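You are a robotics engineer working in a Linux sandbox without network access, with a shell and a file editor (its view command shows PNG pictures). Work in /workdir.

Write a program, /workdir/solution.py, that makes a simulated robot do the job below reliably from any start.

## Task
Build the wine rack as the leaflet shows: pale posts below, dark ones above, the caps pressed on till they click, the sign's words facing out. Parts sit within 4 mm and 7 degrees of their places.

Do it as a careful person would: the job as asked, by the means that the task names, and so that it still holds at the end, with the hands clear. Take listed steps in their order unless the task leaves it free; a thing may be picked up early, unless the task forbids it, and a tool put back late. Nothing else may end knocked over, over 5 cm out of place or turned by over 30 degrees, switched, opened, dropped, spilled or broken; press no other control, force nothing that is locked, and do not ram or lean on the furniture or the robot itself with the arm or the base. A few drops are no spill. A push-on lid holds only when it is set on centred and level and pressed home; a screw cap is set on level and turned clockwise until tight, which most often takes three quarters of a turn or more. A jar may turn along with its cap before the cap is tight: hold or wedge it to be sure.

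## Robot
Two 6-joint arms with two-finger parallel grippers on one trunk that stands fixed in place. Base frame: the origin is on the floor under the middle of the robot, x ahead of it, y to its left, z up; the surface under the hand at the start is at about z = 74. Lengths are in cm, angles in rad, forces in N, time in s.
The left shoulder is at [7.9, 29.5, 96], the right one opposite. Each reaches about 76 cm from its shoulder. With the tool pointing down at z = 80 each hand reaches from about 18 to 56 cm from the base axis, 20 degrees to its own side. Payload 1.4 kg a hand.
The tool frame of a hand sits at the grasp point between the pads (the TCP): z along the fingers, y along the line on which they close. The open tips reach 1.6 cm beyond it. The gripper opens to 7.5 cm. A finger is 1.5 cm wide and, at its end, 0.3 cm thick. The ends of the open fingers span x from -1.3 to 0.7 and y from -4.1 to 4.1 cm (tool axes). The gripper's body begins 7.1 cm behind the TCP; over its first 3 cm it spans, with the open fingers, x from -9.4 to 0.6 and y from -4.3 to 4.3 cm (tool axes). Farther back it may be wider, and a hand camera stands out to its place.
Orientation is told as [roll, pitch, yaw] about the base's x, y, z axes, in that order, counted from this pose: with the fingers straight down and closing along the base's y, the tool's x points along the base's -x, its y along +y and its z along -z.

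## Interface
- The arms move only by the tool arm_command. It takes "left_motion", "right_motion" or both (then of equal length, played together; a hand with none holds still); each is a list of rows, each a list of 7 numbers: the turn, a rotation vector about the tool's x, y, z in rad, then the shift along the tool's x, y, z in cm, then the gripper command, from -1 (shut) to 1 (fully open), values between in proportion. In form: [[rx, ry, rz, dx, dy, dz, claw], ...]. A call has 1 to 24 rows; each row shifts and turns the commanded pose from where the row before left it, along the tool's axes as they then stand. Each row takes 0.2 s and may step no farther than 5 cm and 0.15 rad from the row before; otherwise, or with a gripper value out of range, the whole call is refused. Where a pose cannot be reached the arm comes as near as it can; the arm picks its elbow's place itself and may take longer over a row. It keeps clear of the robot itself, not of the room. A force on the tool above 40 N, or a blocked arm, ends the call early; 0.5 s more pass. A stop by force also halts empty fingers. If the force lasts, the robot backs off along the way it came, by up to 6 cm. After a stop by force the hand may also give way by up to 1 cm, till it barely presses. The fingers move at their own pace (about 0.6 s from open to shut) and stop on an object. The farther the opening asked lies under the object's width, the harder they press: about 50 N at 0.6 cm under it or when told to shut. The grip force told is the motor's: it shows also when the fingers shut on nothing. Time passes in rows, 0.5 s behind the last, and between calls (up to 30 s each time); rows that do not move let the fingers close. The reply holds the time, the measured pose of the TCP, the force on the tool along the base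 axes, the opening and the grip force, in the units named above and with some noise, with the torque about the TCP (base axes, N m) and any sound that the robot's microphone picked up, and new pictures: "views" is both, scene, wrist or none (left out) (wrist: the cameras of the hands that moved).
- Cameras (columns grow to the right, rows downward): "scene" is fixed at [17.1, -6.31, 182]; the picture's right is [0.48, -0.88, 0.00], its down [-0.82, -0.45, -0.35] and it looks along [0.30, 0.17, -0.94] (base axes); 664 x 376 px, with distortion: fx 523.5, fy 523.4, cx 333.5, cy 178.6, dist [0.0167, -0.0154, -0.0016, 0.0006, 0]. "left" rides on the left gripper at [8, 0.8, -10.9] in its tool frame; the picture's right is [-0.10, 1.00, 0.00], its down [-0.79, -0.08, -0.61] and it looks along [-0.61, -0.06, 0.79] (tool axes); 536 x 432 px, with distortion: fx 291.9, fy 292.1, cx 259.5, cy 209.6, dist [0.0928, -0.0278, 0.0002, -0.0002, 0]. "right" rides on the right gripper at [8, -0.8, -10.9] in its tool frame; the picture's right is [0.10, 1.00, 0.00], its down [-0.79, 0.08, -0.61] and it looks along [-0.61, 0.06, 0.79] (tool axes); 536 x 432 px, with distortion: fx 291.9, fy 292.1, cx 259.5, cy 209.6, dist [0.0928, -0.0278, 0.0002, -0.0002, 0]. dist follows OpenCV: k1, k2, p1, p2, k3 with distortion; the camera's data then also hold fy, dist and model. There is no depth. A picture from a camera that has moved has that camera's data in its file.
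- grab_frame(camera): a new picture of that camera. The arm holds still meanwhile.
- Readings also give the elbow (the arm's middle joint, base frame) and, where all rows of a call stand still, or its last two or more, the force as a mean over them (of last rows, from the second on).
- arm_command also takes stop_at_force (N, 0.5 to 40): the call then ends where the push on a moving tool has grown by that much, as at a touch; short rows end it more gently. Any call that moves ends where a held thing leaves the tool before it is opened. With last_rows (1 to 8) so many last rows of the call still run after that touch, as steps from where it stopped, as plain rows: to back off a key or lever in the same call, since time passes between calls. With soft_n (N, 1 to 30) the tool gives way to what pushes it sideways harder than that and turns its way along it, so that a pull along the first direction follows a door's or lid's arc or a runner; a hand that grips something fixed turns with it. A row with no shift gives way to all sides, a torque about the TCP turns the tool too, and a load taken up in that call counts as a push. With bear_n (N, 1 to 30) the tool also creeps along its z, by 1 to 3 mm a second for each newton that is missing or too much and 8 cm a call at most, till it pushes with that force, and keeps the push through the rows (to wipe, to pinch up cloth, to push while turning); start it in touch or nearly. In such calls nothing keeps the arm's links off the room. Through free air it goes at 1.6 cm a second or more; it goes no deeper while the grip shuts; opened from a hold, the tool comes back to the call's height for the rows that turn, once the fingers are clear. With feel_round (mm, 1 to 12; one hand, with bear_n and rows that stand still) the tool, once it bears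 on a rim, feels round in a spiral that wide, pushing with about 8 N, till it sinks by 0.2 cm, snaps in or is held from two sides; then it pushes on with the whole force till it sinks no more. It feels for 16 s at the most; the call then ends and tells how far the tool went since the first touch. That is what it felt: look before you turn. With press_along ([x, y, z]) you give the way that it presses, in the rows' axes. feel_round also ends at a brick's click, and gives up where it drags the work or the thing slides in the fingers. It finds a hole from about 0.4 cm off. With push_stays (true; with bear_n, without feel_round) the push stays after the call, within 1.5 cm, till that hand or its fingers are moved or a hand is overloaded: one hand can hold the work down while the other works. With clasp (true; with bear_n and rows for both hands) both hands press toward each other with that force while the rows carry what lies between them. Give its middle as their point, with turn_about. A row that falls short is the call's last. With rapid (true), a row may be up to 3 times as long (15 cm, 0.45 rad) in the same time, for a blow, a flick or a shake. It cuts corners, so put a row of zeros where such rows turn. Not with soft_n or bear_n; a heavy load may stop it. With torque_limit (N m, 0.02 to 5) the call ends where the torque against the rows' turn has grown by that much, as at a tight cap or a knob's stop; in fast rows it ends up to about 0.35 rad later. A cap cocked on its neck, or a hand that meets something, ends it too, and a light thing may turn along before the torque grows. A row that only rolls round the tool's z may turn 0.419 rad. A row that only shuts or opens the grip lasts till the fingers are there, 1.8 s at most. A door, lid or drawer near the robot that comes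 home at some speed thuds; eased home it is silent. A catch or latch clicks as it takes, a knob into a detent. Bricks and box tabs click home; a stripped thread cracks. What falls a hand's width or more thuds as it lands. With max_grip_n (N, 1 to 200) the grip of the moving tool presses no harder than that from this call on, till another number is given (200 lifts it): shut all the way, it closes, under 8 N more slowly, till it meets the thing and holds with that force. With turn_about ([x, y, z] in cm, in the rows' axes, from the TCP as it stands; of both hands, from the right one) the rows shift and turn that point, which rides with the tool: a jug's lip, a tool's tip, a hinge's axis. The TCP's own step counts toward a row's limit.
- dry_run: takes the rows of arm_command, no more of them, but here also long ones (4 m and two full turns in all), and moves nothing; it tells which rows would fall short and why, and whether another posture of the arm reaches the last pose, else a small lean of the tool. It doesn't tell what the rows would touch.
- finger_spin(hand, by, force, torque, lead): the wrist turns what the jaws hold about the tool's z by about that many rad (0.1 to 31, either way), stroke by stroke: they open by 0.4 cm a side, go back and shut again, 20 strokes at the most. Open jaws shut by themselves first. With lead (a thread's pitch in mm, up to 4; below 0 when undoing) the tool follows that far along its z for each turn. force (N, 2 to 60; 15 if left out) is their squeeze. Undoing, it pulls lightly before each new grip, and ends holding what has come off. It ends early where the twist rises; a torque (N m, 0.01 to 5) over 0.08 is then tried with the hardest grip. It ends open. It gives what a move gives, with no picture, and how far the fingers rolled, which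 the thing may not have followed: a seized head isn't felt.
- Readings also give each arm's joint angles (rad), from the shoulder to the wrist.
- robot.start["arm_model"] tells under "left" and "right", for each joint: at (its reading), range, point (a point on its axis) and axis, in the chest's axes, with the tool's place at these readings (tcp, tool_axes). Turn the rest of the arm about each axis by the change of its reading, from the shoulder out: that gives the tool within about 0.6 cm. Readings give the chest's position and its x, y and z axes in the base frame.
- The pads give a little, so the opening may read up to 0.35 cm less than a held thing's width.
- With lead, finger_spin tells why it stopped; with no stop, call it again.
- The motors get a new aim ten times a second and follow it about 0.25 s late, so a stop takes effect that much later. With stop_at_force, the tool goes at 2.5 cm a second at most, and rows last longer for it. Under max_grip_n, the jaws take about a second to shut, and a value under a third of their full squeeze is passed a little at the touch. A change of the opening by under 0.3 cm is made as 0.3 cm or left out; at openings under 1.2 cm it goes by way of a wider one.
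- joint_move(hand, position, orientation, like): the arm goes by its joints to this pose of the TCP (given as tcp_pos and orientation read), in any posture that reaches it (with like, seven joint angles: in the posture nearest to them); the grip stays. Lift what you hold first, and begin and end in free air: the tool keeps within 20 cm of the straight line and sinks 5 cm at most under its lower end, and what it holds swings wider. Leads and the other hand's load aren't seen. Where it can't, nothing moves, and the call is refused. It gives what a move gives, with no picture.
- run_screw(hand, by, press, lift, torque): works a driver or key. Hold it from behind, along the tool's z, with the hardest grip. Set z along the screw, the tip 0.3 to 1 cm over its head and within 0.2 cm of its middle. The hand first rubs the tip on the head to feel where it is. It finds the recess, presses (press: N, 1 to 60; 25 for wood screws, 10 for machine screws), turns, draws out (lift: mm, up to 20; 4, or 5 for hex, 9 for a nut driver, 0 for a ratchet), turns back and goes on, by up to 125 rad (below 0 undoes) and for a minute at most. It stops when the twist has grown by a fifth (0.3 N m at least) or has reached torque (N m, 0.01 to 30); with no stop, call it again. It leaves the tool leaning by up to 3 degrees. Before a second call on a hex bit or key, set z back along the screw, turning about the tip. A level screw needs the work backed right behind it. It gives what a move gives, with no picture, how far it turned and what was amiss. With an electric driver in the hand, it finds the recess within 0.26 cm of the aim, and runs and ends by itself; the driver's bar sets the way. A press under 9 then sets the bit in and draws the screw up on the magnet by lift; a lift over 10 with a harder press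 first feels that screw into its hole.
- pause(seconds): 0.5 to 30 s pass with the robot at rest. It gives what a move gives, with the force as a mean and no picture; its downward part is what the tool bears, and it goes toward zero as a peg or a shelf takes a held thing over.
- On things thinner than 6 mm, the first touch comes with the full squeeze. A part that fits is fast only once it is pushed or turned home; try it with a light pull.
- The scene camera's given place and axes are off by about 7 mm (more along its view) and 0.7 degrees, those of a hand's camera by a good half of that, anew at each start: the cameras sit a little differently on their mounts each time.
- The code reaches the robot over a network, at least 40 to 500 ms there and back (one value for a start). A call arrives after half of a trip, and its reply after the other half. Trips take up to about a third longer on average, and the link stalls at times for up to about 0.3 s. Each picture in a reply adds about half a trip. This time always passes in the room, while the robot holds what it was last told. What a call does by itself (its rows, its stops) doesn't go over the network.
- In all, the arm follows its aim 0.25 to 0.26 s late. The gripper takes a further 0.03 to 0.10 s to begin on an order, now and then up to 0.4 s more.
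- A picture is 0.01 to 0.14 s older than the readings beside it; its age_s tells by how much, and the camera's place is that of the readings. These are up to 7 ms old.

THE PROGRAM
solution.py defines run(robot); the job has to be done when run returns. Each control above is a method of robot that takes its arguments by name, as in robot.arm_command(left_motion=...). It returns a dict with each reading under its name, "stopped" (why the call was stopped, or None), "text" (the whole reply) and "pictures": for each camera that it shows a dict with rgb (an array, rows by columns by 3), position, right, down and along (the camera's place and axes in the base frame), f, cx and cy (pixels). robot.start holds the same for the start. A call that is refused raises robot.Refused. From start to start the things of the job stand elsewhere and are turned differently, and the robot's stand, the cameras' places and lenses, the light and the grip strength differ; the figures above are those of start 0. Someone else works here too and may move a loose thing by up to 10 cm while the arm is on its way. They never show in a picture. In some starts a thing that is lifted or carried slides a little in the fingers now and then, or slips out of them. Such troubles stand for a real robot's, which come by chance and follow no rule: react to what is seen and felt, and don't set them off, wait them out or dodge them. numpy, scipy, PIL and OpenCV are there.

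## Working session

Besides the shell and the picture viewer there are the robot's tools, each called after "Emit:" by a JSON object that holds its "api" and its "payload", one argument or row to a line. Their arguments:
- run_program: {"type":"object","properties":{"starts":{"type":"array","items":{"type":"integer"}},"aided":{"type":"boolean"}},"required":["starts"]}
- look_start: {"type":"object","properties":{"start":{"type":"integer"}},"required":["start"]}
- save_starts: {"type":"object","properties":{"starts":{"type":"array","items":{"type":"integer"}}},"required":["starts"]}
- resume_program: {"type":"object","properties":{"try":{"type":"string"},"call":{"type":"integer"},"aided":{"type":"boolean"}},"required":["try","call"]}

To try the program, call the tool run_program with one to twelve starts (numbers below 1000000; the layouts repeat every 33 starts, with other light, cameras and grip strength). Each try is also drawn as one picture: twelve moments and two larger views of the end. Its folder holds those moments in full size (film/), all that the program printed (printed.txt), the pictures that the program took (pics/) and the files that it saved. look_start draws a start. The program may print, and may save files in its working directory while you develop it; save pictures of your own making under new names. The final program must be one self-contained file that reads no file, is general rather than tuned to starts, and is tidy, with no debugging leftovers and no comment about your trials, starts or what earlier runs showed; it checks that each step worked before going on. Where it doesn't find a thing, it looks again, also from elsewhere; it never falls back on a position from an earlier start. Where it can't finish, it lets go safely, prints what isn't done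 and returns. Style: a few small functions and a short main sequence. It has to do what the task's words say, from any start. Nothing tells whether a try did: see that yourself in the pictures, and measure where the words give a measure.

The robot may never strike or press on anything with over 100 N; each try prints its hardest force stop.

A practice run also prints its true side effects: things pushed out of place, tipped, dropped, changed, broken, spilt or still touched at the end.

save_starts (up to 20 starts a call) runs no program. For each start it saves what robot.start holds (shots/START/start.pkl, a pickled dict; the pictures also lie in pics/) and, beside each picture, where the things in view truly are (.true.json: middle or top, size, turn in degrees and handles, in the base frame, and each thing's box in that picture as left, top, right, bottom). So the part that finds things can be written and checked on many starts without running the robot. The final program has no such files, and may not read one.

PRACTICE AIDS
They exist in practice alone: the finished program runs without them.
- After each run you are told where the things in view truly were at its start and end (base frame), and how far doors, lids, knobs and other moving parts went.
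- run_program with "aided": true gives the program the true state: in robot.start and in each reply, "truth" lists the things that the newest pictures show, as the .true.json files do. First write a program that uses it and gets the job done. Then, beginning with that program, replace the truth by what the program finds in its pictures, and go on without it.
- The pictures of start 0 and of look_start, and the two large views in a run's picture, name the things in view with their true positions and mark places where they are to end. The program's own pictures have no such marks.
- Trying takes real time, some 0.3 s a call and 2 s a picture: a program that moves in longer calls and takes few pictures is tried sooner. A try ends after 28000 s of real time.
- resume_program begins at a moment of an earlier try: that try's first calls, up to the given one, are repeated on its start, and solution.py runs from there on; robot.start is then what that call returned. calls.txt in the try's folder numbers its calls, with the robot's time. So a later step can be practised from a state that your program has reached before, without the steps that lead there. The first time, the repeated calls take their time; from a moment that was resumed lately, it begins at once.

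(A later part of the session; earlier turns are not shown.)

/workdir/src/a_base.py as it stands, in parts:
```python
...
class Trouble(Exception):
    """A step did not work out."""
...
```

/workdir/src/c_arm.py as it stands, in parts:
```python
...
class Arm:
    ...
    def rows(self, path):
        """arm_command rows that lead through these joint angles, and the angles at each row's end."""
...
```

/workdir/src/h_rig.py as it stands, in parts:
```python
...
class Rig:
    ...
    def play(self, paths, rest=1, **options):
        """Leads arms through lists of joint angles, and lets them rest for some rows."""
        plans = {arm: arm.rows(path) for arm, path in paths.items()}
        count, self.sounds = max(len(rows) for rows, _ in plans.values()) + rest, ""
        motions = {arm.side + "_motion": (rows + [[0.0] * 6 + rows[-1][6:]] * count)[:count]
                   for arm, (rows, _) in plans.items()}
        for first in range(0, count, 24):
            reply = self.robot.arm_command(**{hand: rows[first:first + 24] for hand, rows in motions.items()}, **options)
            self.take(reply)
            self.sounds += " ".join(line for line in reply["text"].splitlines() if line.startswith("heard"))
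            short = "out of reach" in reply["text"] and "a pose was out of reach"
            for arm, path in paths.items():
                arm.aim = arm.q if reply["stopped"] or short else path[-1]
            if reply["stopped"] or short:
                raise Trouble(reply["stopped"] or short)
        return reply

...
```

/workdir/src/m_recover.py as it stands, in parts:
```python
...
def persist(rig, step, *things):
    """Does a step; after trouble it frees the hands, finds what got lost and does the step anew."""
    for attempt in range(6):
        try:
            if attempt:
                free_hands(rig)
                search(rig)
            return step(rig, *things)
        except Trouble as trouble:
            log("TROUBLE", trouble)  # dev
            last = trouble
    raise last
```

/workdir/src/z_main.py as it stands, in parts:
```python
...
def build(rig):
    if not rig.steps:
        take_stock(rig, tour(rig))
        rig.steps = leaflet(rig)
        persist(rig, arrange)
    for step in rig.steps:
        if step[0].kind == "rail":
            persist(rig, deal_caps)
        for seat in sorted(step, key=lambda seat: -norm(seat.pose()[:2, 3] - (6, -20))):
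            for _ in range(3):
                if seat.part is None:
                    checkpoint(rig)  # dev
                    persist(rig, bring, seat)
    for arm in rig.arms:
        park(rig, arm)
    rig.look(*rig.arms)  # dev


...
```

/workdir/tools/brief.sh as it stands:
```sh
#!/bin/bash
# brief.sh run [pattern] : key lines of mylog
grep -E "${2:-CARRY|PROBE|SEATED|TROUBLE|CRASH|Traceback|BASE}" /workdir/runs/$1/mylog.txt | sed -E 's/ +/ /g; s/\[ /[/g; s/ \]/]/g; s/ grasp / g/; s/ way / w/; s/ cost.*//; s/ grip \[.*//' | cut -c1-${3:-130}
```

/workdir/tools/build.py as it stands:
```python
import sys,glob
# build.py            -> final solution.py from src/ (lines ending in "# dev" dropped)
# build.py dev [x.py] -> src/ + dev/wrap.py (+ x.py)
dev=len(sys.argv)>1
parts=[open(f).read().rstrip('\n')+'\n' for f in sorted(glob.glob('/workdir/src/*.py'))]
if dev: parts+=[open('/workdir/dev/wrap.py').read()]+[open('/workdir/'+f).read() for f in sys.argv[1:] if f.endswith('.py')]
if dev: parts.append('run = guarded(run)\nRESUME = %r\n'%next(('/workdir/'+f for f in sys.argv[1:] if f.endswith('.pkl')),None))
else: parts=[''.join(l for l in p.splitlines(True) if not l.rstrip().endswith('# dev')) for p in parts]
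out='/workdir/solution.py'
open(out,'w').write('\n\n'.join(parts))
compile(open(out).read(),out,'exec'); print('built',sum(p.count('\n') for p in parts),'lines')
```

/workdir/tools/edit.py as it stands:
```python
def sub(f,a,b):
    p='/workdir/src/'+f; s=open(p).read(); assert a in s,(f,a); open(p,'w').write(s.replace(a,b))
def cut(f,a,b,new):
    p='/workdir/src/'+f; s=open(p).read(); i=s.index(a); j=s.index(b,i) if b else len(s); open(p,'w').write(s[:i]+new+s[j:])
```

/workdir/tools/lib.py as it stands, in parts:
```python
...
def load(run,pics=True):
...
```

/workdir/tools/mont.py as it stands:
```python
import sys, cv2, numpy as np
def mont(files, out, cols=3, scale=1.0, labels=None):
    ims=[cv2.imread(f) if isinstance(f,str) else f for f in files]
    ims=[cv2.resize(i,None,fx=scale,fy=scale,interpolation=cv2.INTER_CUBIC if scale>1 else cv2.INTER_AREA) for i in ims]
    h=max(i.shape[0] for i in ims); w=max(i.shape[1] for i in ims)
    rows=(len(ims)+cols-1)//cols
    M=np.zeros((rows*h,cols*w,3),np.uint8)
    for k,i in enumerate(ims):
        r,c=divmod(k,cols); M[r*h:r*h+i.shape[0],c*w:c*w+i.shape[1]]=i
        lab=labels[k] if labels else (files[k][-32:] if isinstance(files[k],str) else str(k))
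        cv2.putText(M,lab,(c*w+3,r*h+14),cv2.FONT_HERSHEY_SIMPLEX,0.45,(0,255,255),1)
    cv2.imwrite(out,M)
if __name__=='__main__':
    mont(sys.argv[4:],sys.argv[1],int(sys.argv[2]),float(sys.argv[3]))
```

```bash
cd /workdir; python3 - <<'E'
import sys; sys.path.insert(0,'tools')
from edit import *
sub('z_main.py','''        persist(rig, arrange)
''','''        persist(rig, search)
        persist(rig, arrange)
''')
sub('h_rig.py','''            reply = self.robot.arm_command(**{hand: rows[first:first + 24] for hand, rows in motions.items()}, **options)
''','''            try:
                reply = self.robot.arm_command(**{hand: rows[first:first + 24] for hand, rows in motions.items()}, **options)
            except self.robot.Refused as refusal:
                for arm in paths:
                    arm.aim = arm.q
                raise Trouble(refusal)
''')
sub('m_recover.py','''    for attempt in range(6):
        try:''','''    for attempt in range(5):
        try:''')
E
python3 tools/build.py dev; sleep 420; cat view/fakeA.txt | tail -n +11
```

```text
built 1843 lines
BASE [41.11  6.36] -69.2 to [41.11  6.36] -69.2 24.9
8 ok 19 sR4 rL4 rL6 pR2 pR1 pR1 pR0 rL1 rL2 dR2 dR1 dR1 dR0 rL2 rL4 cL3 cR6 cR3 cR3 66s sim 608s
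BASE [42.49  4.  ] -171.7 to [40.  3.] 176.3 23.4
9 ok 19 sR3 rL7 rL3 pL2 pR2 pR1 pR1 rL1 rL2 dR2 dR1 dR1 dR0 rL2 rL2 cL4 cR3 cR4 cR3 48s sim 651s
BASE [48.67  9.64] 83.3 to [40. 12.] 71.3 28.8
TROUBLE there is no way to bring the rail to its seat
  seat [44.41 10.51 96.2 ] [ inf 0.52]
  seat [33.04 14.35 96.2 ] [1.22 0.44]
  part [54.87 48.92 74.  ] -90 [1.23  inf] 47 22.0
  part [60.84 48.78 74.  ] -89 [3.05  inf] 34 22.0
11 there is no way to bring the rail to its seat 15 cR2 cR2 sL3 rR5 rL3 pL2 pR2 pR1 pR1 rL2 rL2 dL2 dR2 dR1 dR0 50s sim 505s
BASE [44.9   8.49] -86.8 to [38.  6.] -74.8 25.7
TROUBLE the right arm finds no free way
  seat [37.19 -8.73 78.6 ] [0.08 0.19]
  part [ 51.98 -36.83  74.8 ] 0 [inf 0.4] 49 22.0
16 the right arm finds no free way 13 cL3 sR3 rL4 rL6 pR2 pR1 pR1 pR1 pR1 pR1 pR1 pR1 pR1 250s sim 259s
BASE [47.75  4.81] -91.7 to [40.  6.] -79.7 30.7
18 ok 20 rL4 sR3 rL4 rL5 pR2 pR2 pR1 pR1 rL1 rL1 dR2 dR1 dR1 dR0 rL2 rL4 cL3 cL3 cR4 cR3 57s sim 643s
BASE [38.46 10.52] -83.5 to [38.46 10.52] -83.5 26.4
19 ok 20 sL4 cR4 rL3 rL6 pL1 pR2 pR2 pL1 rL2 rL2 dL2 dR2 dR1 dR0 rL3 rL2 cL4 cL3 cR3 cR3 59s sim 634s
```

Emit:
{"api": "run_program", "payload": {
  "starts": [4,10,3,0,9,1,6,19],
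  "aided": true
}}

```text
start 4: the program ran to its end; ended at 1428 s after 682 calls; force stops 0; side effects: none; picture: runs/020_start4/film.png
truly, at the start (base frame, cm): rack base middle [35.3, 12.7, 77.0], turned -90.0 degrees; scalloped rail middle [23.0, 47.6, 75.4], turned -94.0 degrees; scalloped rail middle [29.7, 47.3, 75.4], turned -86.0 degrees; scalloped rail middle [35.6, 46.9, 75.4], turned -87.0 degrees; scalloped rail middle [40.9, 46.9, 75.4], turned -90.0 degrees; scalloped rail middle [47.7, 47.7, 75.4], turned -89.0 degrees; scalloped rail middle [54.8, 46.2, 75.4], turned -93.0 degrees; dark post middle [48.1, -14.8, 80.6], turned -79.0 degrees; dark post middle [49.1, -19.9, 80.6], turned -79.0 degrees; dark post middle [50.1, -25.0, 80.6], turned -79.0 degrees; dark post middle [51.1, -30.1, 80.6], turned -79.0 degrees; pale post middle [42.2, -15.9, 80.6], turned -79.0 degrees; pale post middle [43.2, -21.0, 80.6], turned -79.0 degrees; pale post middle [44.2, -26.1, 80.6], turned -79.0 degrees; pale post middle [45.2, -31.2, 80.6], turned -79.0 degrees; slate sign middle [23.2, -13.3, 76.5], turned -72.0 degrees
truly, at the end (base frame, cm): rack base middle [35.3, 12.7, 77.0], turned -90.0 degrees; scalloped rail middle [42.6, 12.7, 77.2], turned 90.0 degrees; scalloped rail middle [30.6, 12.7, 77.2], turned 90.0 degrees; scalloped rail middle [42.7, 12.6, 87.4], turned 90.0 degrees; scalloped rail middle [30.6, 12.7, 87.4], turned 90.0 degrees; scalloped rail middle [50.4, 51.4, 75.1], turned -93.0 degrees; scalloped rail middle [55.3, 46.2, 75.4], turned -91.0 degrees; dark post middle [42.6, 26.6, 94.6], turned -50.0 degrees; dark post middle [42.7, -1.3, 94.6], turned 72.0 degrees; dark post middle [30.6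, -1.2, 94.6], turned 111.0 degrees; pale post middle [42.6, 26.6, 84.4], turned 70.0 degrees; pale post middle [30.6, -1.3, 84.4], turned -30.0 degrees; pale post middle [42.7, -1.3, 84.4], turned 51.0 degrees; slate sign middle [26.7, 12.6, 77.9], turned -90.0 degrees; brass cap middle [27.0, -30.6, 75.1], turned 172.0 degrees; brass cap middle [52.8, -5.4, 75.1], turned -175.0 degrees
Not done: the rail is not where it was

start 10: the program ran to its end; ended at 1235 s after 559 calls; force stops 0; side effects: none; picture: runs/020_start10/film.png
truly, at the start (base frame, cm): rack base middle [39.3, 9.0, 77.0], turned -90.0 degrees; scalloped rail middle [24.7, 30.5, 75.4], turned -88.0 degrees; scalloped rail middle [29.7, 42.7, 75.4], turned -89.0 degrees; scalloped rail middle [36.0, 42.7, 75.4], turned -93.0 degrees; scalloped rail middle [40.8, 42.5, 75.4], turned -90.0 degrees; scalloped rail middle [45.3, 44.2, 75.4], turned -87.0 degrees; scalloped rail middle [53.6, 44.5, 75.4], turned -89.0 degrees; dark post middle [48.4, -17.9, 80.6], turned -90.0 degrees; dark post middle [48.4, -23.1, 80.6], turned -90.0 degrees; dark post middle [48.4, -28.3, 80.6], turned -90.0 degrees; dark post middle [48.4, -33.5, 80.6], turned -90.0 degrees; pale post middle [42.4, -17.9, 80.6], turned -90.0 degrees; pale post middle [42.4, -23.1, 80.6], turned -90.0 degrees; pale post middle [42.4, -28.3, 80.6], turned -90.0 degrees; pale post middle [42.4, -33.5, 80.6], turned -90.0 degrees; slate sign middle [27.1, -28.1, 76.5], turned -73.0 degrees
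truly, at the end (base frame, cm): rack base middle [44.3, 6.3, 77.0], turned -115.0 degrees; scalloped rail middle [50.9, 3.2, 77.2], turned -115.0 degrees; scalloped rail middle [40.1, 8.2, 77.2], turned -115.0 degrees; scalloped rail middle [50.9, 3.2, 87.4], turned -115.0 degrees; scalloped rail middle [40.0, 8.2, 87.4], turned 65.0 degrees; scalloped rail middle [50.9, 3.2, 97.6], turned -115.0 degrees; scalloped rail middle [40.0, 8.3, 97.6], turned -115.0 degrees; dark post middle [56.9, 15.8, 94.6], turned -146.0 degrees; dark post middle [46.1, 20.9, 94.6], turned -124.0 degrees; dark post middle [45.0, -9.4, 94.6], turned 176.0 degrees; dark post middle [34.0, -4.4, 94.6], turned 94.0 degrees; pale post middle [56.9, 15.8, 84.4], turned 14.0 degrees; pale post middle [46.1, 20.9, 84.4], turned 33.0 degrees; pale post middle [34.0, -4.4, 84.4], turned 156.0 degrees; pale post middle [44.9, -9.5, 84.4], turned 54.0 degrees; slate sign middle [36.5, 9.9, 77.9], turned -115.0 degrees

start 3: the program ran to its end; ended at 1191 s after 618 calls; force stops 0; side effects: none; picture: runs/020_start3/film.png
truly, at the start (base frame, cm): rack base middle [48.6, 2.6, 77.0], turned 172.0 degrees; scalloped rail middle [33.0, 32.5, 75.4], turned -97.0 degrees; scalloped rail middle [40.1, 34.3, 75.4], turned -90.0 degrees; scalloped rail middle [45.9, 34.9, 75.4], turned -91.0 degrees; scalloped rail middle [50.6, 38.9, 75.4], turned -92.0 degrees; scalloped rail middle [56.4, 36.4, 75.4], turned -91.0 degrees; scalloped rail middle [63.8, 46.4, 75.4], turned -102.0 degrees; dark post middle [58.4, -19.3, 80.6], turned -92.0 degrees; dark post middle [58.2, -24.5, 80.6], turned -92.0 degrees; dark post middle [58.1, -29.7, 80.6], turned -92.0 degrees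; dark post middle [57.9, -34.9, 80.6], turned -92.0 degrees; pale post middle [52.4, -19.1, 80.6], turned -92.0 degrees; pale post middle [52.2, -24.3, 80.6], turned -92.0 degrees; pale post middle [52.1, -29.5, 80.6], turned -92.0 degrees; pale post middle [51.9, -34.7, 80.6], turned -92.0 degrees; slate sign middle [36.7, -21.9, 76.5], turned -79.0 degrees
truly, at the end (base frame, cm): rack base middle [44.1, 3.1, 77.0], turned 172.0 degrees; scalloped rail middle [44.7, 7.7, 77.2], turned 172.0 degrees; scalloped rail middle [43.0, -4.2, 77.2], turned 172.0 degrees; scalloped rail middle [44.8, 7.7, 87.4], turned -8.0 degrees; scalloped rail middle [43.1, -4.2, 87.4], turned 172.0 degrees; scalloped rail middle [44.7, 7.7, 97.6], turned 172.0 degrees; scalloped rail middle [43.1, -4.1, 97.6], turned 172.0 degrees; dark post middle [30.9, 9.7, 94.6], turned -59.0 degrees; dark post middle [57.0, -6.2, 94.6], turned -117.0 degrees; dark post middle [58.6, 5.7, 94.6], turned -118.0 degrees; pale post middle [56.9, -6.2, 84.4], turned 19.0 degrees; pale post middle [30.9, 9.7, 84.4], turned 120.0 degrees; pale post middle [29.2, -2.2, 84.4], turned 40.0 degrees; pale post middle [58.6, 5.7, 84.4], turned -120.0 degrees; slate sign middle [45.3, 11.6, 77.9], turned 172.0 degrees; brass cap middle [29.2, -2.2, 100.2], turned -53.0 degrees

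start 0: the program ran to its end; ended at 1458 s after 617 calls; force stops 0; side effects: none; picture: runs/020_start0/film.png
truly, at the start (base frame, cm): rack base middle [48.2, 10.8, 77.0], turned -95.0 degrees; scalloped rail middle [26.6, 40.7, 75.4], turned -97.0 degrees; scalloped rail middle [34.3, 45.6, 75.4], turned -93.0 degrees; scalloped rail middle [40.6, 47.0, 75.4], turned -88.0 degrees; scalloped rail middle [45.8, 47.5, 75.4], turned -90.0 degrees; scalloped rail middle [51.1, 46.1, 75.4], turned -95.0 degrees; scalloped rail middle [58.8, 46.4, 75.4], turned -84.0 degrees; dark post middle [61.2, -15.2, 80.6], turned -98.0 degrees; dark post middle [60.5, -20.4, 80.6], turned -98.0 degrees; dark post middle [59.7, -25.5, 80.6], turned -98.0 degrees; dark post middle [59.0, -30.7, 80.6], turned -98.0 degrees; pale post middle [55.3, -14.3, 80.6], turned -98.0 degrees; pale post middle [54.5, -19.5, 80.6], turned -98.0 degrees; pale post middle [53.8, -24.6, 80.6], turned -98.0 degrees; pale post middle [53.0, -29.8, 80.6], turned -98.0 degrees; slate sign middle [34.2, -18.1, 76.5], turned -65.0 degrees
truly, at the end (base frame, cm): rack base middle [38.8, 10.1, 77.0], turned -54.0 degrees; scalloped rail middle [44.8, 14.3, 77.2], turned 126.0 degrees; scalloped rail middle [35.0, 7.3, 77.2], turned 125.0 degrees; scalloped rail middle [44.9, 14.3, 87.4], turned 126.0 degrees; scalloped rail middle [35.1, 7.3, 87.4], turned 126.0 degrees; scalloped rail middle [44.9, 14.3, 97.6], turned 126.0 degrees; scalloped rail middle [35.1, 7.3, 97.6], turned 126.0 degrees; dark post middle [36.7, 25.7, 94.6], turned -13.0 degrees; dark post middle [53.0, 2.9, 94.6], turned 31.0 degrees; dark post middle [26.9, 18.7, 94.6], turned 67.0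 degrees; dark post middle [43.2, -4.1, 94.6], turned -117.0 degrees; pale post middle [43.2, -4.0, 84.4], turned 28.0 degrees; pale post middle [26.9, 18.7, 84.4], turned -94.0 degrees; pale post middle [53.0, 2.9, 84.4], turned -156.0 degrees; pale post middle [36.7, 25.7, 84.4], turned -74.0 degrees; slate sign middle [31.8, 5.2, 77.9], turned -55.0 degrees
Not done: there is no way to bring the cap to its seat

start 9: the program ran to its end; ended at 1064 s after 515 calls; force stops 0; side effects: none; picture: runs/020_start9/film.png
truly, at the start (base frame, cm): rack base middle [41.4, 3.2, 77.0], turned -171.0 degrees; scalloped rail middle [26.4, 36.0, 75.4], turned -84.0 degrees; scalloped rail middle [33.1, 43.0, 75.4], turned -90.0 degrees; scalloped rail middle [39.4, 39.4, 75.4], turned -89.0 degrees; scalloped rail middle [46.7, 40.7, 75.4], turned -92.0 degrees; scalloped rail middle [51.6, 40.3, 75.4], turned -88.0 degrees; scalloped rail middle [57.7, 41.2, 75.4], turned -95.0 degrees; dark post middle [55.0, -16.7, 80.6], turned -90.0 degrees; dark post middle [55.0, -21.9, 80.6], turned -90.0 degrees; dark post middle [55.0, -27.1, 80.6], turned -90.0 degrees; dark post middle [55.0, -32.3, 80.6], turned -90.0 degrees; pale post middle [49.0, -16.7, 80.6], turned -90.0 degrees; pale post middle [49.0, -21.9, 80.6], turned -90.0 degrees; pale post middle [49.0, -27.1, 80.6], turned -90.0 degrees; pale post middle [49.0, -32.3, 80.6], turned -90.0 degrees; slate sign middle [35.4, -27.1, 76.5], turned -94.0 degrees
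truly, at the end (base frame, cm): rack base middle [39.4, 2.3, 77.0], turned 180.0 degrees; scalloped rail middle [39.5, 7.0, 77.2], turned 179.0 degrees; scalloped rail middle [39.4, -5.0, 77.2], turned 179.0 degrees; scalloped rail middle [39.5, 7.0, 87.4], turned 179.0 degrees; scalloped rail middle [39.4, -5.0, 87.4], turned 179.0 degrees; scalloped rail middle [39.5, 7.0, 97.6], turned 179.0 degrees; scalloped rail middle [39.4, -5.0, 97.6], turned 179.0 degrees; dark post middle [25.4, -4.9, 94.6], turned -113.0 degrees; dark post middle [25.5, 7.1, 94.6], turned -52.0 degrees; dark post middle [53.4, -5.1, 94.6], turned -151.0 degrees; dark post middle [53.5, 6.9, 94.6], turned -88.0 degrees; pale post middle [53.5, 6.9, 84.4], turned 8.0 degrees; pale post middle [53.4, -5.1, 84.4], turned -12.0 degrees; pale post middle [25.4, -4.9, 84.4], turned 47.0 degrees; pale post middle [25.5, 7.1, 84.4], turned 108.0 degrees; slate sign middle [39.5, 10.9, 77.9], turned 179.0 degrees

start 1: the program ran to its end; ended at 1250 s after 642 calls; force stops 0; side effects: none; picture: runs/020_start1/film.png
truly, at the start (base frame, cm): rack base middle [46.9, 11.7, 77.0], turned -78.0 degrees; scalloped rail middle [28.1, 52.0, 75.4], turned -82.0 degrees; scalloped rail middle [35.7, 48.5, 75.4], turned -91.0 degrees; scalloped rail middle [40.5, 48.8, 75.4], turned -90.0 degrees; scalloped rail middle [45.5, 47.5, 75.4], turned -90.0 degrees; scalloped rail middle [50.0, 47.5, 75.4], turned -88.0 degrees; scalloped rail middle [64.5, 51.9, 75.4], turned -129.0 degrees; dark post middle [64.5, -16.8, 80.6], turned -108.0 degrees; dark post middle [62.8, -21.7, 80.6], turned -108.0 degrees; dark post middle [61.2, -26.6, 80.6], turned -108.0 degrees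; dark post middle [59.5, -31.6, 80.6], turned -108.0 degrees; pale post middle [58.8, -14.9, 80.6], turned -108.0 degrees; pale post middle [57.1, -19.8, 80.6], turned -108.0 degrees; pale post middle [55.5, -24.7, 80.6], turned -108.0 degrees; pale post middle [53.8, -29.7, 80.6], turned -108.0 degrees; slate sign middle [37.4, -23.8, 76.5], turned -68.0 degrees
truly, at the end (base frame, cm): rack base middle [36.6, 7.0, 77.0], turned -66.0 degrees; scalloped rail middle [43.3, 9.9, 77.2], turned 114.0 degrees; scalloped rail middle [32.4, 5.1, 77.2], turned 114.0 degrees; scalloped rail middle [43.4, 9.9, 87.4], turned 114.0 degrees; scalloped rail middle [32.3, 5.2, 87.4], turned 114.0 degrees; scalloped rail middle [43.4, 9.9, 97.6], turned 113.0 degrees; scalloped rail middle [32.4, 5.2, 97.6], turned 113.0 degrees; dark post middle [38.0, -7.7, 94.6], turned -157.0 degrees; dark post middle [26.8, 18.0, 94.6], turned -97.0 degrees; dark post middle [49.0, -2.9, 94.6], turned -76.0 degrees; dark post middle [37.8, 22.8, 94.6], turned -72.0 degrees; pale post middle [37.8, 22.7, 84.4], turned -36.0 degrees; pale post middle [49.0, -2.9, 84.4], turned -116.0 degrees; pale post middle [26.8, 18.0, 84.4], turned 64.0 degrees; pale post middle [38.0, -7.7, 84.4], turned 23.0 degrees; slate sign middle [28.8, 3.6, 77.9], turned -66.0 degrees

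start 6: the program ran to its end; ended at 348 s after 154 calls; force stops 0; side effects: wr rail is still touched; picture: runs/020_start6/film.png
truly, at the start (base frame, cm): rack base middle [45.5, 6.5, 77.0], turned -69.0 degrees; scalloped rail middle [25.7, 44.9, 75.4], turned -94.0 degrees; scalloped rail middle [32.9, 44.9, 75.4], turned -82.0 degrees; scalloped rail middle [40.2, 42.5, 75.4], turned -90.0 degrees; scalloped rail middle [44.4, 47.1, 75.4], turned -91.0 degrees; scalloped rail middle [50.7, 43.2, 75.4], turned -86.0 degrees; scalloped rail middle [57.2, 43.3, 75.4], turned -91.0 degrees; dark post middle [53.6, -18.0, 80.6], turned -91.0 degrees; dark post middle [53.4, -23.2, 80.6], turned -91.0 degrees; dark post middle [53.3, -28.4, 80.6], turned -91.0 degrees; dark post middle [53.2, -33.6, 80.6], turned -91.0 degrees; pale post middle [47.6, -17.8, 80.6], turned -91.0 degrees; pale post middle [47.4, -23.0, 80.6], turned -91.0 degrees; pale post middle [47.3, -28.2, 80.6], turned -91.0 degrees; pale post middle [47.2, -33.4, 80.6], turned -91.0 degrees; slate sign middle [34.1, -20.8, 76.5], turned -94.0 degrees
truly, at the end (base frame, cm): rack base middle [40.5, 6.2, 77.0], turned -69.0 degrees; scalloped rail middle [46.9, 10.5, 81.4], turned 111.0 degrees; scalloped rail middle [32.9, 44.9, 75.4], turned -82.0 degrees; scalloped rail middle [40.2, 42.5, 75.4], turned -90.0 degrees; scalloped rail middle [44.4, 47.1, 75.4], turned -91.0 degrees; scalloped rail middle [50.7, 43.2, 75.4], turned -86.0 degrees; scalloped rail middle [57.2, 43.3, 75.4], turned -91.0 degrees; dark post middle [53.6, -18.0, 80.6], turned -91.0 degrees; dark post middle [53.4, -23.2, 80.6], turned -91.0 degrees; dark post middle [53.3, -28.4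, 80.6], turned -91.0 degrees; pale post middle [47.6, -17.8, 80.6], turned -91.0 degrees; pale post middle [47.4, -23.0, 80.6], turned -91.0 degrees; slate sign middle [32.5, 3.2, 77.9], turned -69.0 degrees; brass cap middle [27.2, -20.1, 75.1], turned -145.0 degrees; brass cap middle [26.5, -0.1, 75.1], turned -134.0 degrees; brass cap middle [60.6, -27.0, 75.1], turned -174.0 degrees
Not done: there is no room to put the rail down

start 19: the program ran to its end; ended at 1656 s after 682 calls; force stops 0; side effects: none; picture: runs/020_start19/film.png
truly, at the start (base frame, cm): rack base middle [37.9, 10.6, 77.0], turned -83.0 degrees; scalloped rail middle [22.1, 60.9, 75.4], turned 99.0 degrees; scalloped rail middle [28.7, 46.8, 75.4], turned -90.0 degrees; scalloped rail middle [35.1, 49.3, 75.4], turned -87.0 degrees; scalloped rail middle [40.2, 46.4, 75.4], turned -90.0 degrees; scalloped rail middle [45.9, 46.6, 75.4], turned -90.0 degrees; scalloped rail middle [55.6, 34.1, 75.4], turned 93.0 degrees; dark post middle [49.3, -11.0, 80.6], turned -89.0 degrees; dark post middle [49.4, -16.2, 80.6], turned -89.0 degrees; dark post middle [49.5, -21.4, 80.6], turned -89.0 degrees; dark post middle [49.6, -26.6, 80.6], turned -89.0 degrees; pale post middle [43.3, -11.2, 80.6], turned -89.0 degrees; pale post middle [43.4, -16.4, 80.6], turned -89.0 degrees; pale post middle [43.5, -21.6, 80.6], turned -89.0 degrees; pale post middle [43.6, -26.8, 80.6], turned -89.0 degrees; slate sign middle [25.6, -23.5, 76.5], turned -101.0 degrees
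truly, at the end (base frame, cm): rack base middle [37.9, 10.6, 77.0], turned -83.0 degrees; scalloped rail middle [45.1, 11.4, 77.2], turned -83.0 degrees; scalloped rail middle [33.2, 10.1, 77.2], turned 97.0 degrees; scalloped rail middle [42.7, 11.2, 87.2], turned 4.0 degrees; scalloped rail middle [45.2, 11.5, 87.4], turned 97.0 degrees; scalloped rail middle [33.2, 10.1, 87.4], turned 97.0 degrees; scalloped rail middle [45.2, 11.5, 97.6], turned 97.0 degrees; dark post middle [43.6, 25.4, 94.6], turned -32.0 degrees; dark post middle [34.9, -3.8, 94.6], turned 168.0 degrees; dark post middle [46.9, -2.5, 94.6], turned -172.0 degrees; dark post middle [31.6, 24.0, 94.6], turned -49.0 degrees; pale post middle [43.5, 25.4, 84.4], turned 67.0 degrees; pale post middle [31.6, 24.0, 84.4], turned 67.0 degrees; pale post middle [34.9, -3.8, 84.4], turned -173.0 degrees; pale post middle [46.8, -2.4, 84.4], turned 27.0 degrees; slate sign middle [29.2, 9.7, 77.9], turned -83.0 degrees
Not done: no rail is to be seen
```

```bash
cd /workdir; cat view/fakeA.txt | tail -n +27 | grep -v "^BASE" | cut -c1-150; for s in 4 10 3 0 9 1 6 19; do echo "== $s"; tools/brief.sh 020_start$s "TROUBLE|CRASH|Traceback|BASE|dragged" 150; done
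```

```text
18 ok 20 rL4 sR3 rL4 rL5 pR2 pR2 pR1 pR1 rL1 rL1 dR2 dR1 dR1 dR0 rL2 rL4 cL3 cL3 cR4 cR3 57s sim 643s
19 ok 20 sL4 cR4 rL3 rL6 pL1 pR2 pR2 pL1 rL2 rL2 dL2 dR2 dR1 dR0 rL3 rL2 cL4 cL3 cR3 cR3 59s sim 634s
21 ok 22 cR2 sR3 rR4 rL5 pR2 pR2 pR1 pR1 rL4 rR1 rL1 dR2 dR1 dR1 dR0 rL3 rR2 rL5 cL4 cL3 cR3 cR3 77s sim 702s
22 ok 19 sR5 rR5 rL3 pL2 pR1 pR1 pR1 rL1 rL3 dR2 dR1 dR1 dR0 rL1 rL4 cL5 cR3 cR3 cR4 64s sim 633s
26 ok 21 rL5 sR3 cR4 rL4 rL8 pR1 pR1 pR1 pR1 rL1 rL1 dR1 dR1 dR1 dR0 rL2 rL5 cL4 cR4 cR3 cR3 194s sim 686s
27 ok 20 sR4 cR4 rL6 rL3 pL1 pR1 pR1 pR1 rL1 rL2 dR1 dR1 dR1 dR1 rL1 rL3 cL3 cR3 cR3 cR3 55s sim 657s
TROUBLE there is no way to bring the cap to its seat
  seat [37.27 -8.73 99.  ] [1.55 1.52]
  part [ 72.08 -12.04  74.  ] -0 [inf inf] 95 22.0
28 there is no way to bring the cap to its seat 20 cR3 sR2 cL3 rL3 rL5 pR2 pR2 pR2 pR1 rL2 rL2 dR2 dR1 dR1 dR0 rL1 rL3 cL3 cL3 cL3 82s sim 644s
TROUBLE there is no way to bring the sign to its seat
  seat [37.31 20.86 75.8 ] [1.22 1.85]
  part [ 23.66 -15.47  74.4 ] -69 [1.36 3.5 ] 2 18.0
31 there is no way to bring the sign to its seat 0  24s sim 13s
0 ok 20 cR2 sR3 rL4 rL5 pR2 pR1 pR1 pR0 rL2 rL2 dR2 dR1 dR1 dR0 rL1 rL3 cL4 cR5 cL3 cR3 76s sim 660s
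3 ok 19 sR3 rL5 rL2 pR1 pR1 pR1 pR1 rL2 rL1 dR1 dR1 dR1 dR0 rL3 rL3 cL3 cR4 cR3 cR3 49s sim 631s
4 ok 20 sL3 cL2 rL4 rL6 pL1 pR2 pR1 pR1 rL2 rL2 dL2 dL2 dR0 dR0 rL3 rL2 cL4 cL4 cR4 cR3 64s sim 653s
2 ok 21 sL2 cR4 rR5 rL4 pL1 pR2 pR2 pL1 rL2 rL2 dL1 dL2 dR1 dR0 rL5 rR2 rL3 cL3 cL3 cR3 cR3 57s sim 700s
7 ok 21 cR3 cR3 sR3 rL4 rL6 pR1 pR1 pR1 pR1 rL2 rL1 dR1 dR1 dR1 dR0 rL3 rL4 cR6 cR4 cR4 cR3 56s sim 691s
13 ok 19 sR5 rL6 rL3 pL1 pL1 pR2 pR2 rL1 rL1 dL2 dR2 dR0 dR0 rL2 rL2 cL6 cR3 cR3 cR5 50s sim 640s
15 ok 19 sL3 rL4 rL5 pL1 pR1 pR1 pR1 rL2 rL2 dL2 dR1 dR1 dR0 rL2 rL1 cL4 cR3 cL3 cR4 49s sim 633s
23 ok 21 cR3 cR2 sR3 rL6 rL3 pR1 pR1 pR1 pR1 rL1 rL2 dR1 dR2 dR2 dR1 rL2 rL4 cR6 cR4 cR3 cR3 51s sim 696s
29 ok 19 sL2 rL4 rL5 pL2 pR2 pR1 pR1 rL2 rL1 dL2 dR1 dR1 dR0 rL1 rL3 cL4 cL3 cR4 cR3 42s sim 595s
30 ok 20 sR4 rR5 rL3 pR1 pR1 pR2 pR1 rL1 rL3 dR1 dR1 dR1 dR0 rL2 rL5 rR1 cR5 cR4 cR3 cR3 75s sim 626s
32 ok 20 cL2 sL3 rL4 rL6 pL1 pR2 pR1 pR1 rL3 rL2 dL2 dR2 dR1 dR0 rL2 rL2 cL3 cL3 cR4 cR3 47s sim 646s
== 4
[19 34s] BASE [35.29 12.75] -90.34 to [35.29 12.75] -90.34 24.52
[110 230s] TROUBLE the rail does not go on
[168 327s] TROUBLE the rail does not go on
[343 642s] TROUBLE a pose was out of reach
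[528 993s] TROUBLE stopped in row 5 (left hand): the held thing left the tool; the commanded pose is now the measured one
[566 1102s] TROUBLE the rail is not where it was
[604 1206s] TROUBLE the rail is not where it was
[642 1312s] TROUBLE the rail is not where it was
[682 1428s] TROUBLE the rail is not where it was
== 10
[19 39s] BASE [39.57 9.35] -89.93 to [44. 6.] -114.93 24.91
[29 89s] dragged [44.31 6.4] -114.74 [(array([-3. , 2.6, -0.4]), 0.75), (array([1. , 3.2, -1.1]), 0.75)]
[325 744s] TROUBLE the dark post is not where it was
== 3
[19 35s] BASE [49.18 2.53] 171.79 to [44. 3.] 171.79 25.81
[29 80s] dragged [44.46 3.03] 171.97 [(array([4.7, -0.9, 0.7]), 0.76), (array([3.9, 0.3, -0.5]), 0.74)]
[93 192s] TROUBLE the sign does not go on
== 0
[19 44s] BASE [49.05 10.53] -95.59 to [40. 9.] -55.59 27.03
[43 127s] dragged [40.04 9.44] -56.41 [(array([4.4, 0. , -2.1]), 0.77), (array([-4.9, -0.7, -0.2]), 0.73)]
[592 1402s] TROUBLE the cap does not go on
[609 1439s] TROUBLE stopped in row 10 (right hand): the held thing left the tool; the commanded pose is now the measured one
[615 1453s] TROUBLE there is no wto bring the cap to its seat
[616 1456s] TROUBLE there is no wto bring the cap to its seat
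[617 1457s] TROUBLE there is no wto bring the cap to its seat
== 9
[19 38s] BASE [42.57 3.96] -171.71 to [40. 3.] 176.29 23.56
[30 91s] dragged [40.82 3.17] 179.31 [(array([2.7, 0.9, 0.6]), 0.75), (array([2.2, -0.3, 1.2]), 0.75)]
[31 93s] dragged [40.19 2.9] 176.67 [(array([3.3, 1.6, -0.6]), 0.75), (array([2.4, -0.2, 0.4]), 0.75)]
[485 1006s] TROUBLE the cap is not where it was
== 1
[19 36s] BASE [48.18 10.66] -79.50 to [38. 6.] -67.50 28.17
[59 136s] dragged [38.79 6.85] -69.09 [(array([4.3, 1.2, 0.5]), 0.76), (array([1.3, 2.3, -1.1]), 0.73)]
[60 138s] dragged [37.66 5.92] -67.65 [(array([4.5, 1.9, -0.3]), 0.76), (array([-0.5, 2.9, -0.4]), 0.73)]
[245 484s] TROUBLE stopped in row 3 (left hand): the held thing left the tool; the commanded pose is now the measured one
[329 628s] TROUBLE the rail does not go on
[609 1192s] TROUBLE the cap is not where it was
== 6
[19 42s] BASE [45.76 5.99] -69.94 to [40. 6.] -69.94 25.76
[29 94s] dragged [40.5 5.94] -70.87 [(array([3.5, -0.3, 0.7]), 0.77), (array([4.5, 1.8, -1.6]), 0.77)]
[150 343s] TROUBLE the rail does not go on
[151 344s] TROUBLE there is no room to put the rail down
[152 346s] TROUBLE there is no room to put the rail down
[153 347s] TROUBLE there is no room to put the rail down
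[154 348s] TROUBLE there is no room to put the rail down
== 19
[19 35s] BASE [38.36 10.41] -83.28 to [38.36 10.41] -83.28 28.00
[206 435s] TROUBLE a pose was out of reach
[238 494s] TROUBLE stopped in row 5 (left hand): the held thing left the tool; the commanded pose is now the measured one
[468 1013s] TROUBLE no rail is to be seen
[477 1033s] TROUBLE the rail is not where it was
[546 1235s] TROUBLE no rail is to be seen
[614 1448s] TROUBLE no rail is to be seen
[682 1656s] TROUBLE no rail is to be seen
```

```bash
cd /workdir; cat > tools/ctx.sh <<'E'
#!/bin/bash
# ctx.sh run n0 n1 [regex]: log lines between two calls
awk -v a=$2 -v b=$3 '{n=substr($1,2)+0; if(n>=a&&n<=b)print}' /workdir/runs/$1/mylog.txt | grep -v " miss \[" | grep -E "${4:-.}" | sed -E 's/ +/ /g; s/\[ /[/g; s/ \]/]/g; s/\] \[/][/g' | cut -c1-${5:-170}
E
chmod +x tools/ctx.sh; for x in "4 515 528" "1 232 245" "19 222 238" "0 594 609"; do set -- $x; echo "== $1"; tools/ctx.sh 020_start$1 $2 $3 "CARRY|gripped|TROUBLE|PROBE|look:|push|SEATED" 140; done
```

```text
== 4
[515 967s] PROBE dark post 0 [[-0.02 0.15 0.13][-0.02 0.15 0.13]][0. 0.]
[517 971s] push 3 [[0.06 0.11 0.2][0.06 0.11 0.2]][-0.3 -1.4 3.5] 
[518 972s] SEATED? [[0.03 0.09 0.17][0.03 0.09 0.17]] share 0.56 grip [0.02 -0.01 0.08 -0. 0.01 -0.]
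[520 975s] CARRY rail [48.1 47.89 74.] to [42.77 12.56 96.19] left grasp 7 way 9 cost 1.74 0.97
[526 988s] gripped rail 2.15 [-0.04 0.07 0.09 -0. 0. -0.01]
[528 993s] TROUBLE stopped in row 5 (left hand): the held thing left the tool; the commanded pose is now the measured one
== 1
[232 460s] PROBE pale post 0 [[-0.02 -0.02 0.09][-0.02 -0.02 0.09]][0. 0.]
[234 464s] push 3 [[-0.02 0.01 0.13][-0.02 0.01 0.13]][-0.9 -1. 1.6] 
[235 464s] SEATED? [[-0.02 -0.02 0.][-0.02 -0.02 0.]] share 0.66 grip [0.41 0.02 0.07 0.01 0.01 -0.]
[237 468s] CARRY rail [42.49 48.05 74.] to [44.58 8.84 85.94] left grasp 5 way 9 cost 1.64 0.06
[243 481s] gripped rail 2.15 [0.07 0.03 0.01 0.01 0.01 -0.]
[245 484s] TROUBLE stopped in row 3 (left hand): the held thing left the tool; the commanded pose is now the measured one
== 19
[231 482s] CARRY rail [35.67 49.37 74.] to [45.73 11.22 85.95] left grasp 5 way 9 cost 1.94 0.13
[236 490s] gripped rail 2.17 [-0.03 0.09 0.03 -0. 0. -0.]
[238 494s] TROUBLE stopped in row 5 (left hand): the held thing left the tool; the commanded pose is now the measured one
== 0
[601 1422s] CARRY cap [49.51 -37.12 74.] to [43.88 -4.4 98.97] right grasp 3 way 0 cost 1.41 1.95
[607 1433s] gripped cap 2.06 [-0.19 -0.25 -0. 0. -0. -0.]
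[609 1439s] TROUBLE stopped in row 10 (right hand): the held thing left the tool; the commanded pose is now the measured one
```

View /workdir/runs/020_start19/film.png

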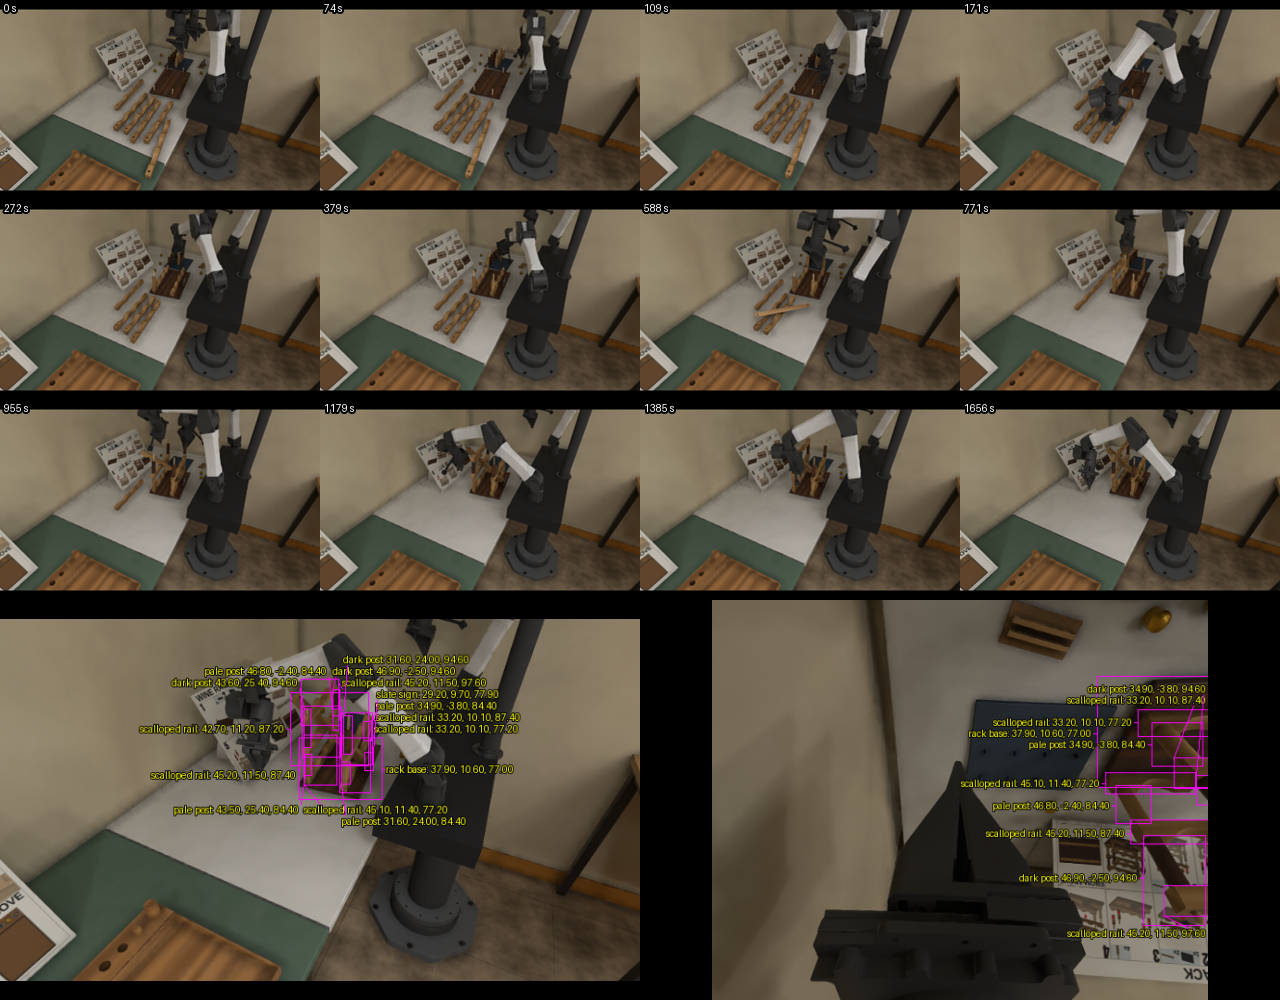

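```bash
cd /workdir; cat > tools/calls.py <<'E'
import sys; sys.path.insert(0,'/workdir/tools')
from lib import *
run,side,a,b=sys.argv[1],sys.argv[2],int(sys.argv[3]),int(sys.argv[4]); side={'l':'left','r':'right'}[side]
for d in load(run,False):
    if a<=d['n']<=b:
        h=[l for l in d['text'].splitlines() if l.startswith('heard')]
        print(d['n'],d['time'],'gap',d[side+'_finger_gap'],d[side+'_gripper_force'],np.array(d[side+'_tcp_pos']).round(1),np.degrees(d[side+'_orientation']).round(),d[side+'_wrist_force'],len(d['kw'].get(side+'_motion',[])),(d['stopped'] or '')[:18],*h)
E
python3 tools/calls.py 020_start4 l 526 529; python3 tools/calls.py 020_start1 l 243 246;python3 tools/calls.py 020_start19 l 236 239; python3 tools/calls.py 020_start0 r 606 610; cat tools/zoom.py; ls runs/020_start19 | grep -E "fit2[3-5]" | tr '\n' ' '
```

```text
526 988.4 gap 2.15 53.8 [47.7 43.6 75.8] [  3. -38.  89.] [1.1, -0.7, 1.1] 2 
527 989.7 gap 2.15 54.0 [47.5 43.6 78.7] [  3. -37.  88.] [-0.2, -0.2, -1.7] 4 
528 992.9 gap 0.0 41.8 [52.5 50.4 90.6] [-14. -43.  99.] [1.9, 0.4, -1.1] 24 stopped in row 5 (
529 993.7 gap 0.0 41.2 [52.3 50.6 90.6] [-14. -43. 100.] [3.8, 0.6, 0.1] 1 
243 481.1 gap 2.15 59.2 [40.1 44.1 75.9] [  5. -18.  86.] [0.2, -1.3, 0.3] 2 
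244 482.5 gap 2.15 59.6 [40.1 44.  79.1] [  5. -17.  86.] [0.3, -1.1, -2.6] 4 
245 484.3 gap 0.0 45.2 [40.6 43.4 83.8] [  4. -16.  81.] [2.0, 0.5, -0.5] 24 stopped in row 3 (
246 485.1 gap 0.0 45.4 [40.6 43.5 83.8] [  4. -16.  82.] [0.4, 0.6, -0.6] 1 
236 490.2 gap 2.17 57.5 [35.  44.6 75.9] [  4. -14.  89.] [1.0, -0.3, 1.2] 2 
237 491.7 gap 2.17 57.9 [34.8 44.5 79.4] [  4. -14.  89.] [-0.2, -0.2, -2.0] 4 
238 493.7 gap 0.0 44.7 [41.5 40.1 89.4] [  3. -17.  55.] [-0.1, 0.4, -1.2] 24 stopped in row 5 (
239 494.6 gap 0.0 44.6 [41.5 40.2 89.4] [  3. -17.  56.] [0.1, 0.3, -0.3] 1 
606 1431.7 gap 3.85 0.2 [ 48.8 -36.3  75.9] [ -0. -28. -98.] [0.0, -0.6, 1.4] 4 
607 1433.3 gap 2.06 49.8 [ 48.8 -36.3  75.9] [ -0. -28. -98.] [0.0, 0.9, 1.1] 2 
608 1435.2 gap 2.06 50.6 [ 48.5 -36.4  79.3] [ -1. -29. -97.] [0.6, -0.4, -1.6] 4 
609 1438.7 gap 0.0 34.7 [ 53.9  -9.6 104.4] [ 22. -28. -56.] [0.3, 0.1, -0.9] 17 stopped in row 10  heard: thud
610 1439.9 gap 0.0 34.1 [ 53.9  -9.6 104.4] [ 22. -28. -56.] [-3.1, -1.5, -0.8] 1 
# zoom.py run n:side:x:y[:r] ...  -> crops of raw picture and overlay
import sys,cv2,numpy as np,glob
sys.path.insert(0,'/workdir/tools')
from mont import mont
run=sys.argv[1]; ims=[]; labs=[]
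for a in sys.argv[2:]:
    f=a.split(':'); n=int(f[0]); side={'l':'left','r':'right'}[f[1][0]]
    name=f'/workdir/runs/{run}/my{n:03d}_{side}.png' if f[1].endswith('w') else f'/workdir/runs/{run}/fit{n:03d}_{side}.jpg'
    im=cv2.imread(name)
    if f[1].endswith('w'): im=np.clip(im*1.3,0,255).astype(np.uint8)
    if len(f)>2:
        x,y=int(f[2]),int(f[3]); r=int(f[4]) if len(f)>4 else 70
        im=cv2.copyMakeBorder(im,r,r,r,r,0)[y:y+2*r,x:x+2*r]; im=cv2.resize(im,(432,432),interpolation=cv2.INTER_CUBIC)
    ims.append(im); labs.append(a)
mont(ims,'/workdir/view/a.png',min(len(ims),3 if len(ims)!=4 else 2),1,labs)
fit231_right.jpg fit233_left.jpg fit243_left.jpg fit245_left.jpg fit247_left.jpg fit250_right.jpg fit252_right.jpg fit254_right.jpg fit257_right.jpg fit259_right.jpg 
```

```bash
cd /workdir; tools/ctx.sh 020_start6 62 150 "CARRY|gripped|TROUBLE|PROBE|look:|push|SEATED|viewp" 150 | tail -24; tools/ctx.sh 020_start6 100 112 "hover"
```

```text
[62 163s] CARRY rail [26.52 45.15 74.] to [47.62 8.33 75.76] left grasp 4 way 9 cost 2.83 1.18
[69 182s] gripped rail 2.16 [0.19 -0.05 0.08 -0.01 0. -0.]
[72 191s] viewpoint right [30. 37.] 44.00 [True True]
[75 198s] look: change [[-0.09 0.26 0.36][0.07 0.32 0.17]] share 0.50 grip [0.19 -0. -0.34 0. 0. 0.]
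[80 207s] look: change [[-0. 0.06 0.01][0.06 0.09 -0.03]] share 0.49 grip [0.21 -0. -0.38 0. 0. 0.]
[83 214s] PROBE rail 0 [[0.03 -0.04 1.14][-0.04 -0.07 1.09]][0. 0.]
[86 220s] PROBE rail 1 [[-0.02 0.14 1.15][-0.18 0.08 0.91]][0. 0.]
[91 230s] PROBE rail 2 [[0.13 -0.05 1.07][0.05 -0.08 0.98]][0.01 -0.07]
[92 231s] look: change [[-0.07 0.18 0.38][-0.03 0.21 -0.59]] share 0.48 grip [0.29 -0.01 -0.41 0. 0.04 0.]
[95 236s] look: change [[0.01 0.05 -0.08][0.06 0.07 -0.45]] share 0.51 grip [0.32 -0.01 -0.24 0. 0.05 0.]
[100 246s] look: change [[-0.03 0.04 -0.03][-0. 0.05 -0.04]] share 0.52 grip [0.36 -0.01 -0.22 0. 0.05 0.]
[105 256s] PROBE rail 3 [[0.04 0.13 0.98][0.06 0.14 0.83]][0.06 0.08]
[110 266s] PROBE rail 4 [[-0.15 0.04 0.86][-0.1 0.06 0.6]][-0.12 -0.02]
[115 276s] PROBE rail 5 [[-0.11 0.09 0.83][-0.1 0.09 0.77]][0.12 -0.08]
[116 277s] look: change [[-0.07 0.11 0.13][0.01 0.15 -0.26]] share 0.35 grip [0.43 -0.01 -0.21 0. 0.06 0.]
[121 286s] look: change [[-0.06 0.22 0.51][-0.05 0.24 -0.72]] share 0.54 grip [0.57 -0.01 -0.26 0. 0.11 0.]
[125 294s] look: change [[-0.06 0.07 -0.01][-0.02 0.08 -0.04]] share 0.52 grip [0.65 -0.01 -0.27 0.01 0.11 0.]
[129 303s] PROBE rail 6 [[0.05 -0.03 1.44][0.03 -0.04 1.52]][-0.04 0.15]
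[134 312s] PROBE rail 7 [[0.07 -0.04 1.41][0.06 -0.04 1.56]][-0.08 -0.15]
[139 322s] PROBE rail 8 [[0.02 -0.03 1.45][0.05 -0.02 1.55]][0.17 0.06]
[140 323s] look: change [[0.03 0.13 0.08][0.1 0.15 0.06]] share 0.54 grip [0.71 -0.01 -0.32 0.01 0.11 0.]
[145 333s] look: change [[-0.07 0.08 -0.03][-0.08 0.08 -0.03]] share 0.58 grip [0.8 -0.01 -0.32 0.01 0.11 0.01]
[150 343s] PROBE rail 9 [[0.08 -0.03 1.47][0.13 -0.01 1.57]][-0.18 0.08]
[150 343s] TROUBLE the rail does not go on
[104 254s] hover [[0.12 -0.09 1.69][0.04 -0.12 1.87]]
[109 264s] hover [[0.1 -0.11 1.84][0.07 -0.12 1.97]]
```

```bash
cd /workdir; python3 tools/zoom.py 020_start6 80:l 80:r 145:l 145:r
```

```text
(no output)
```

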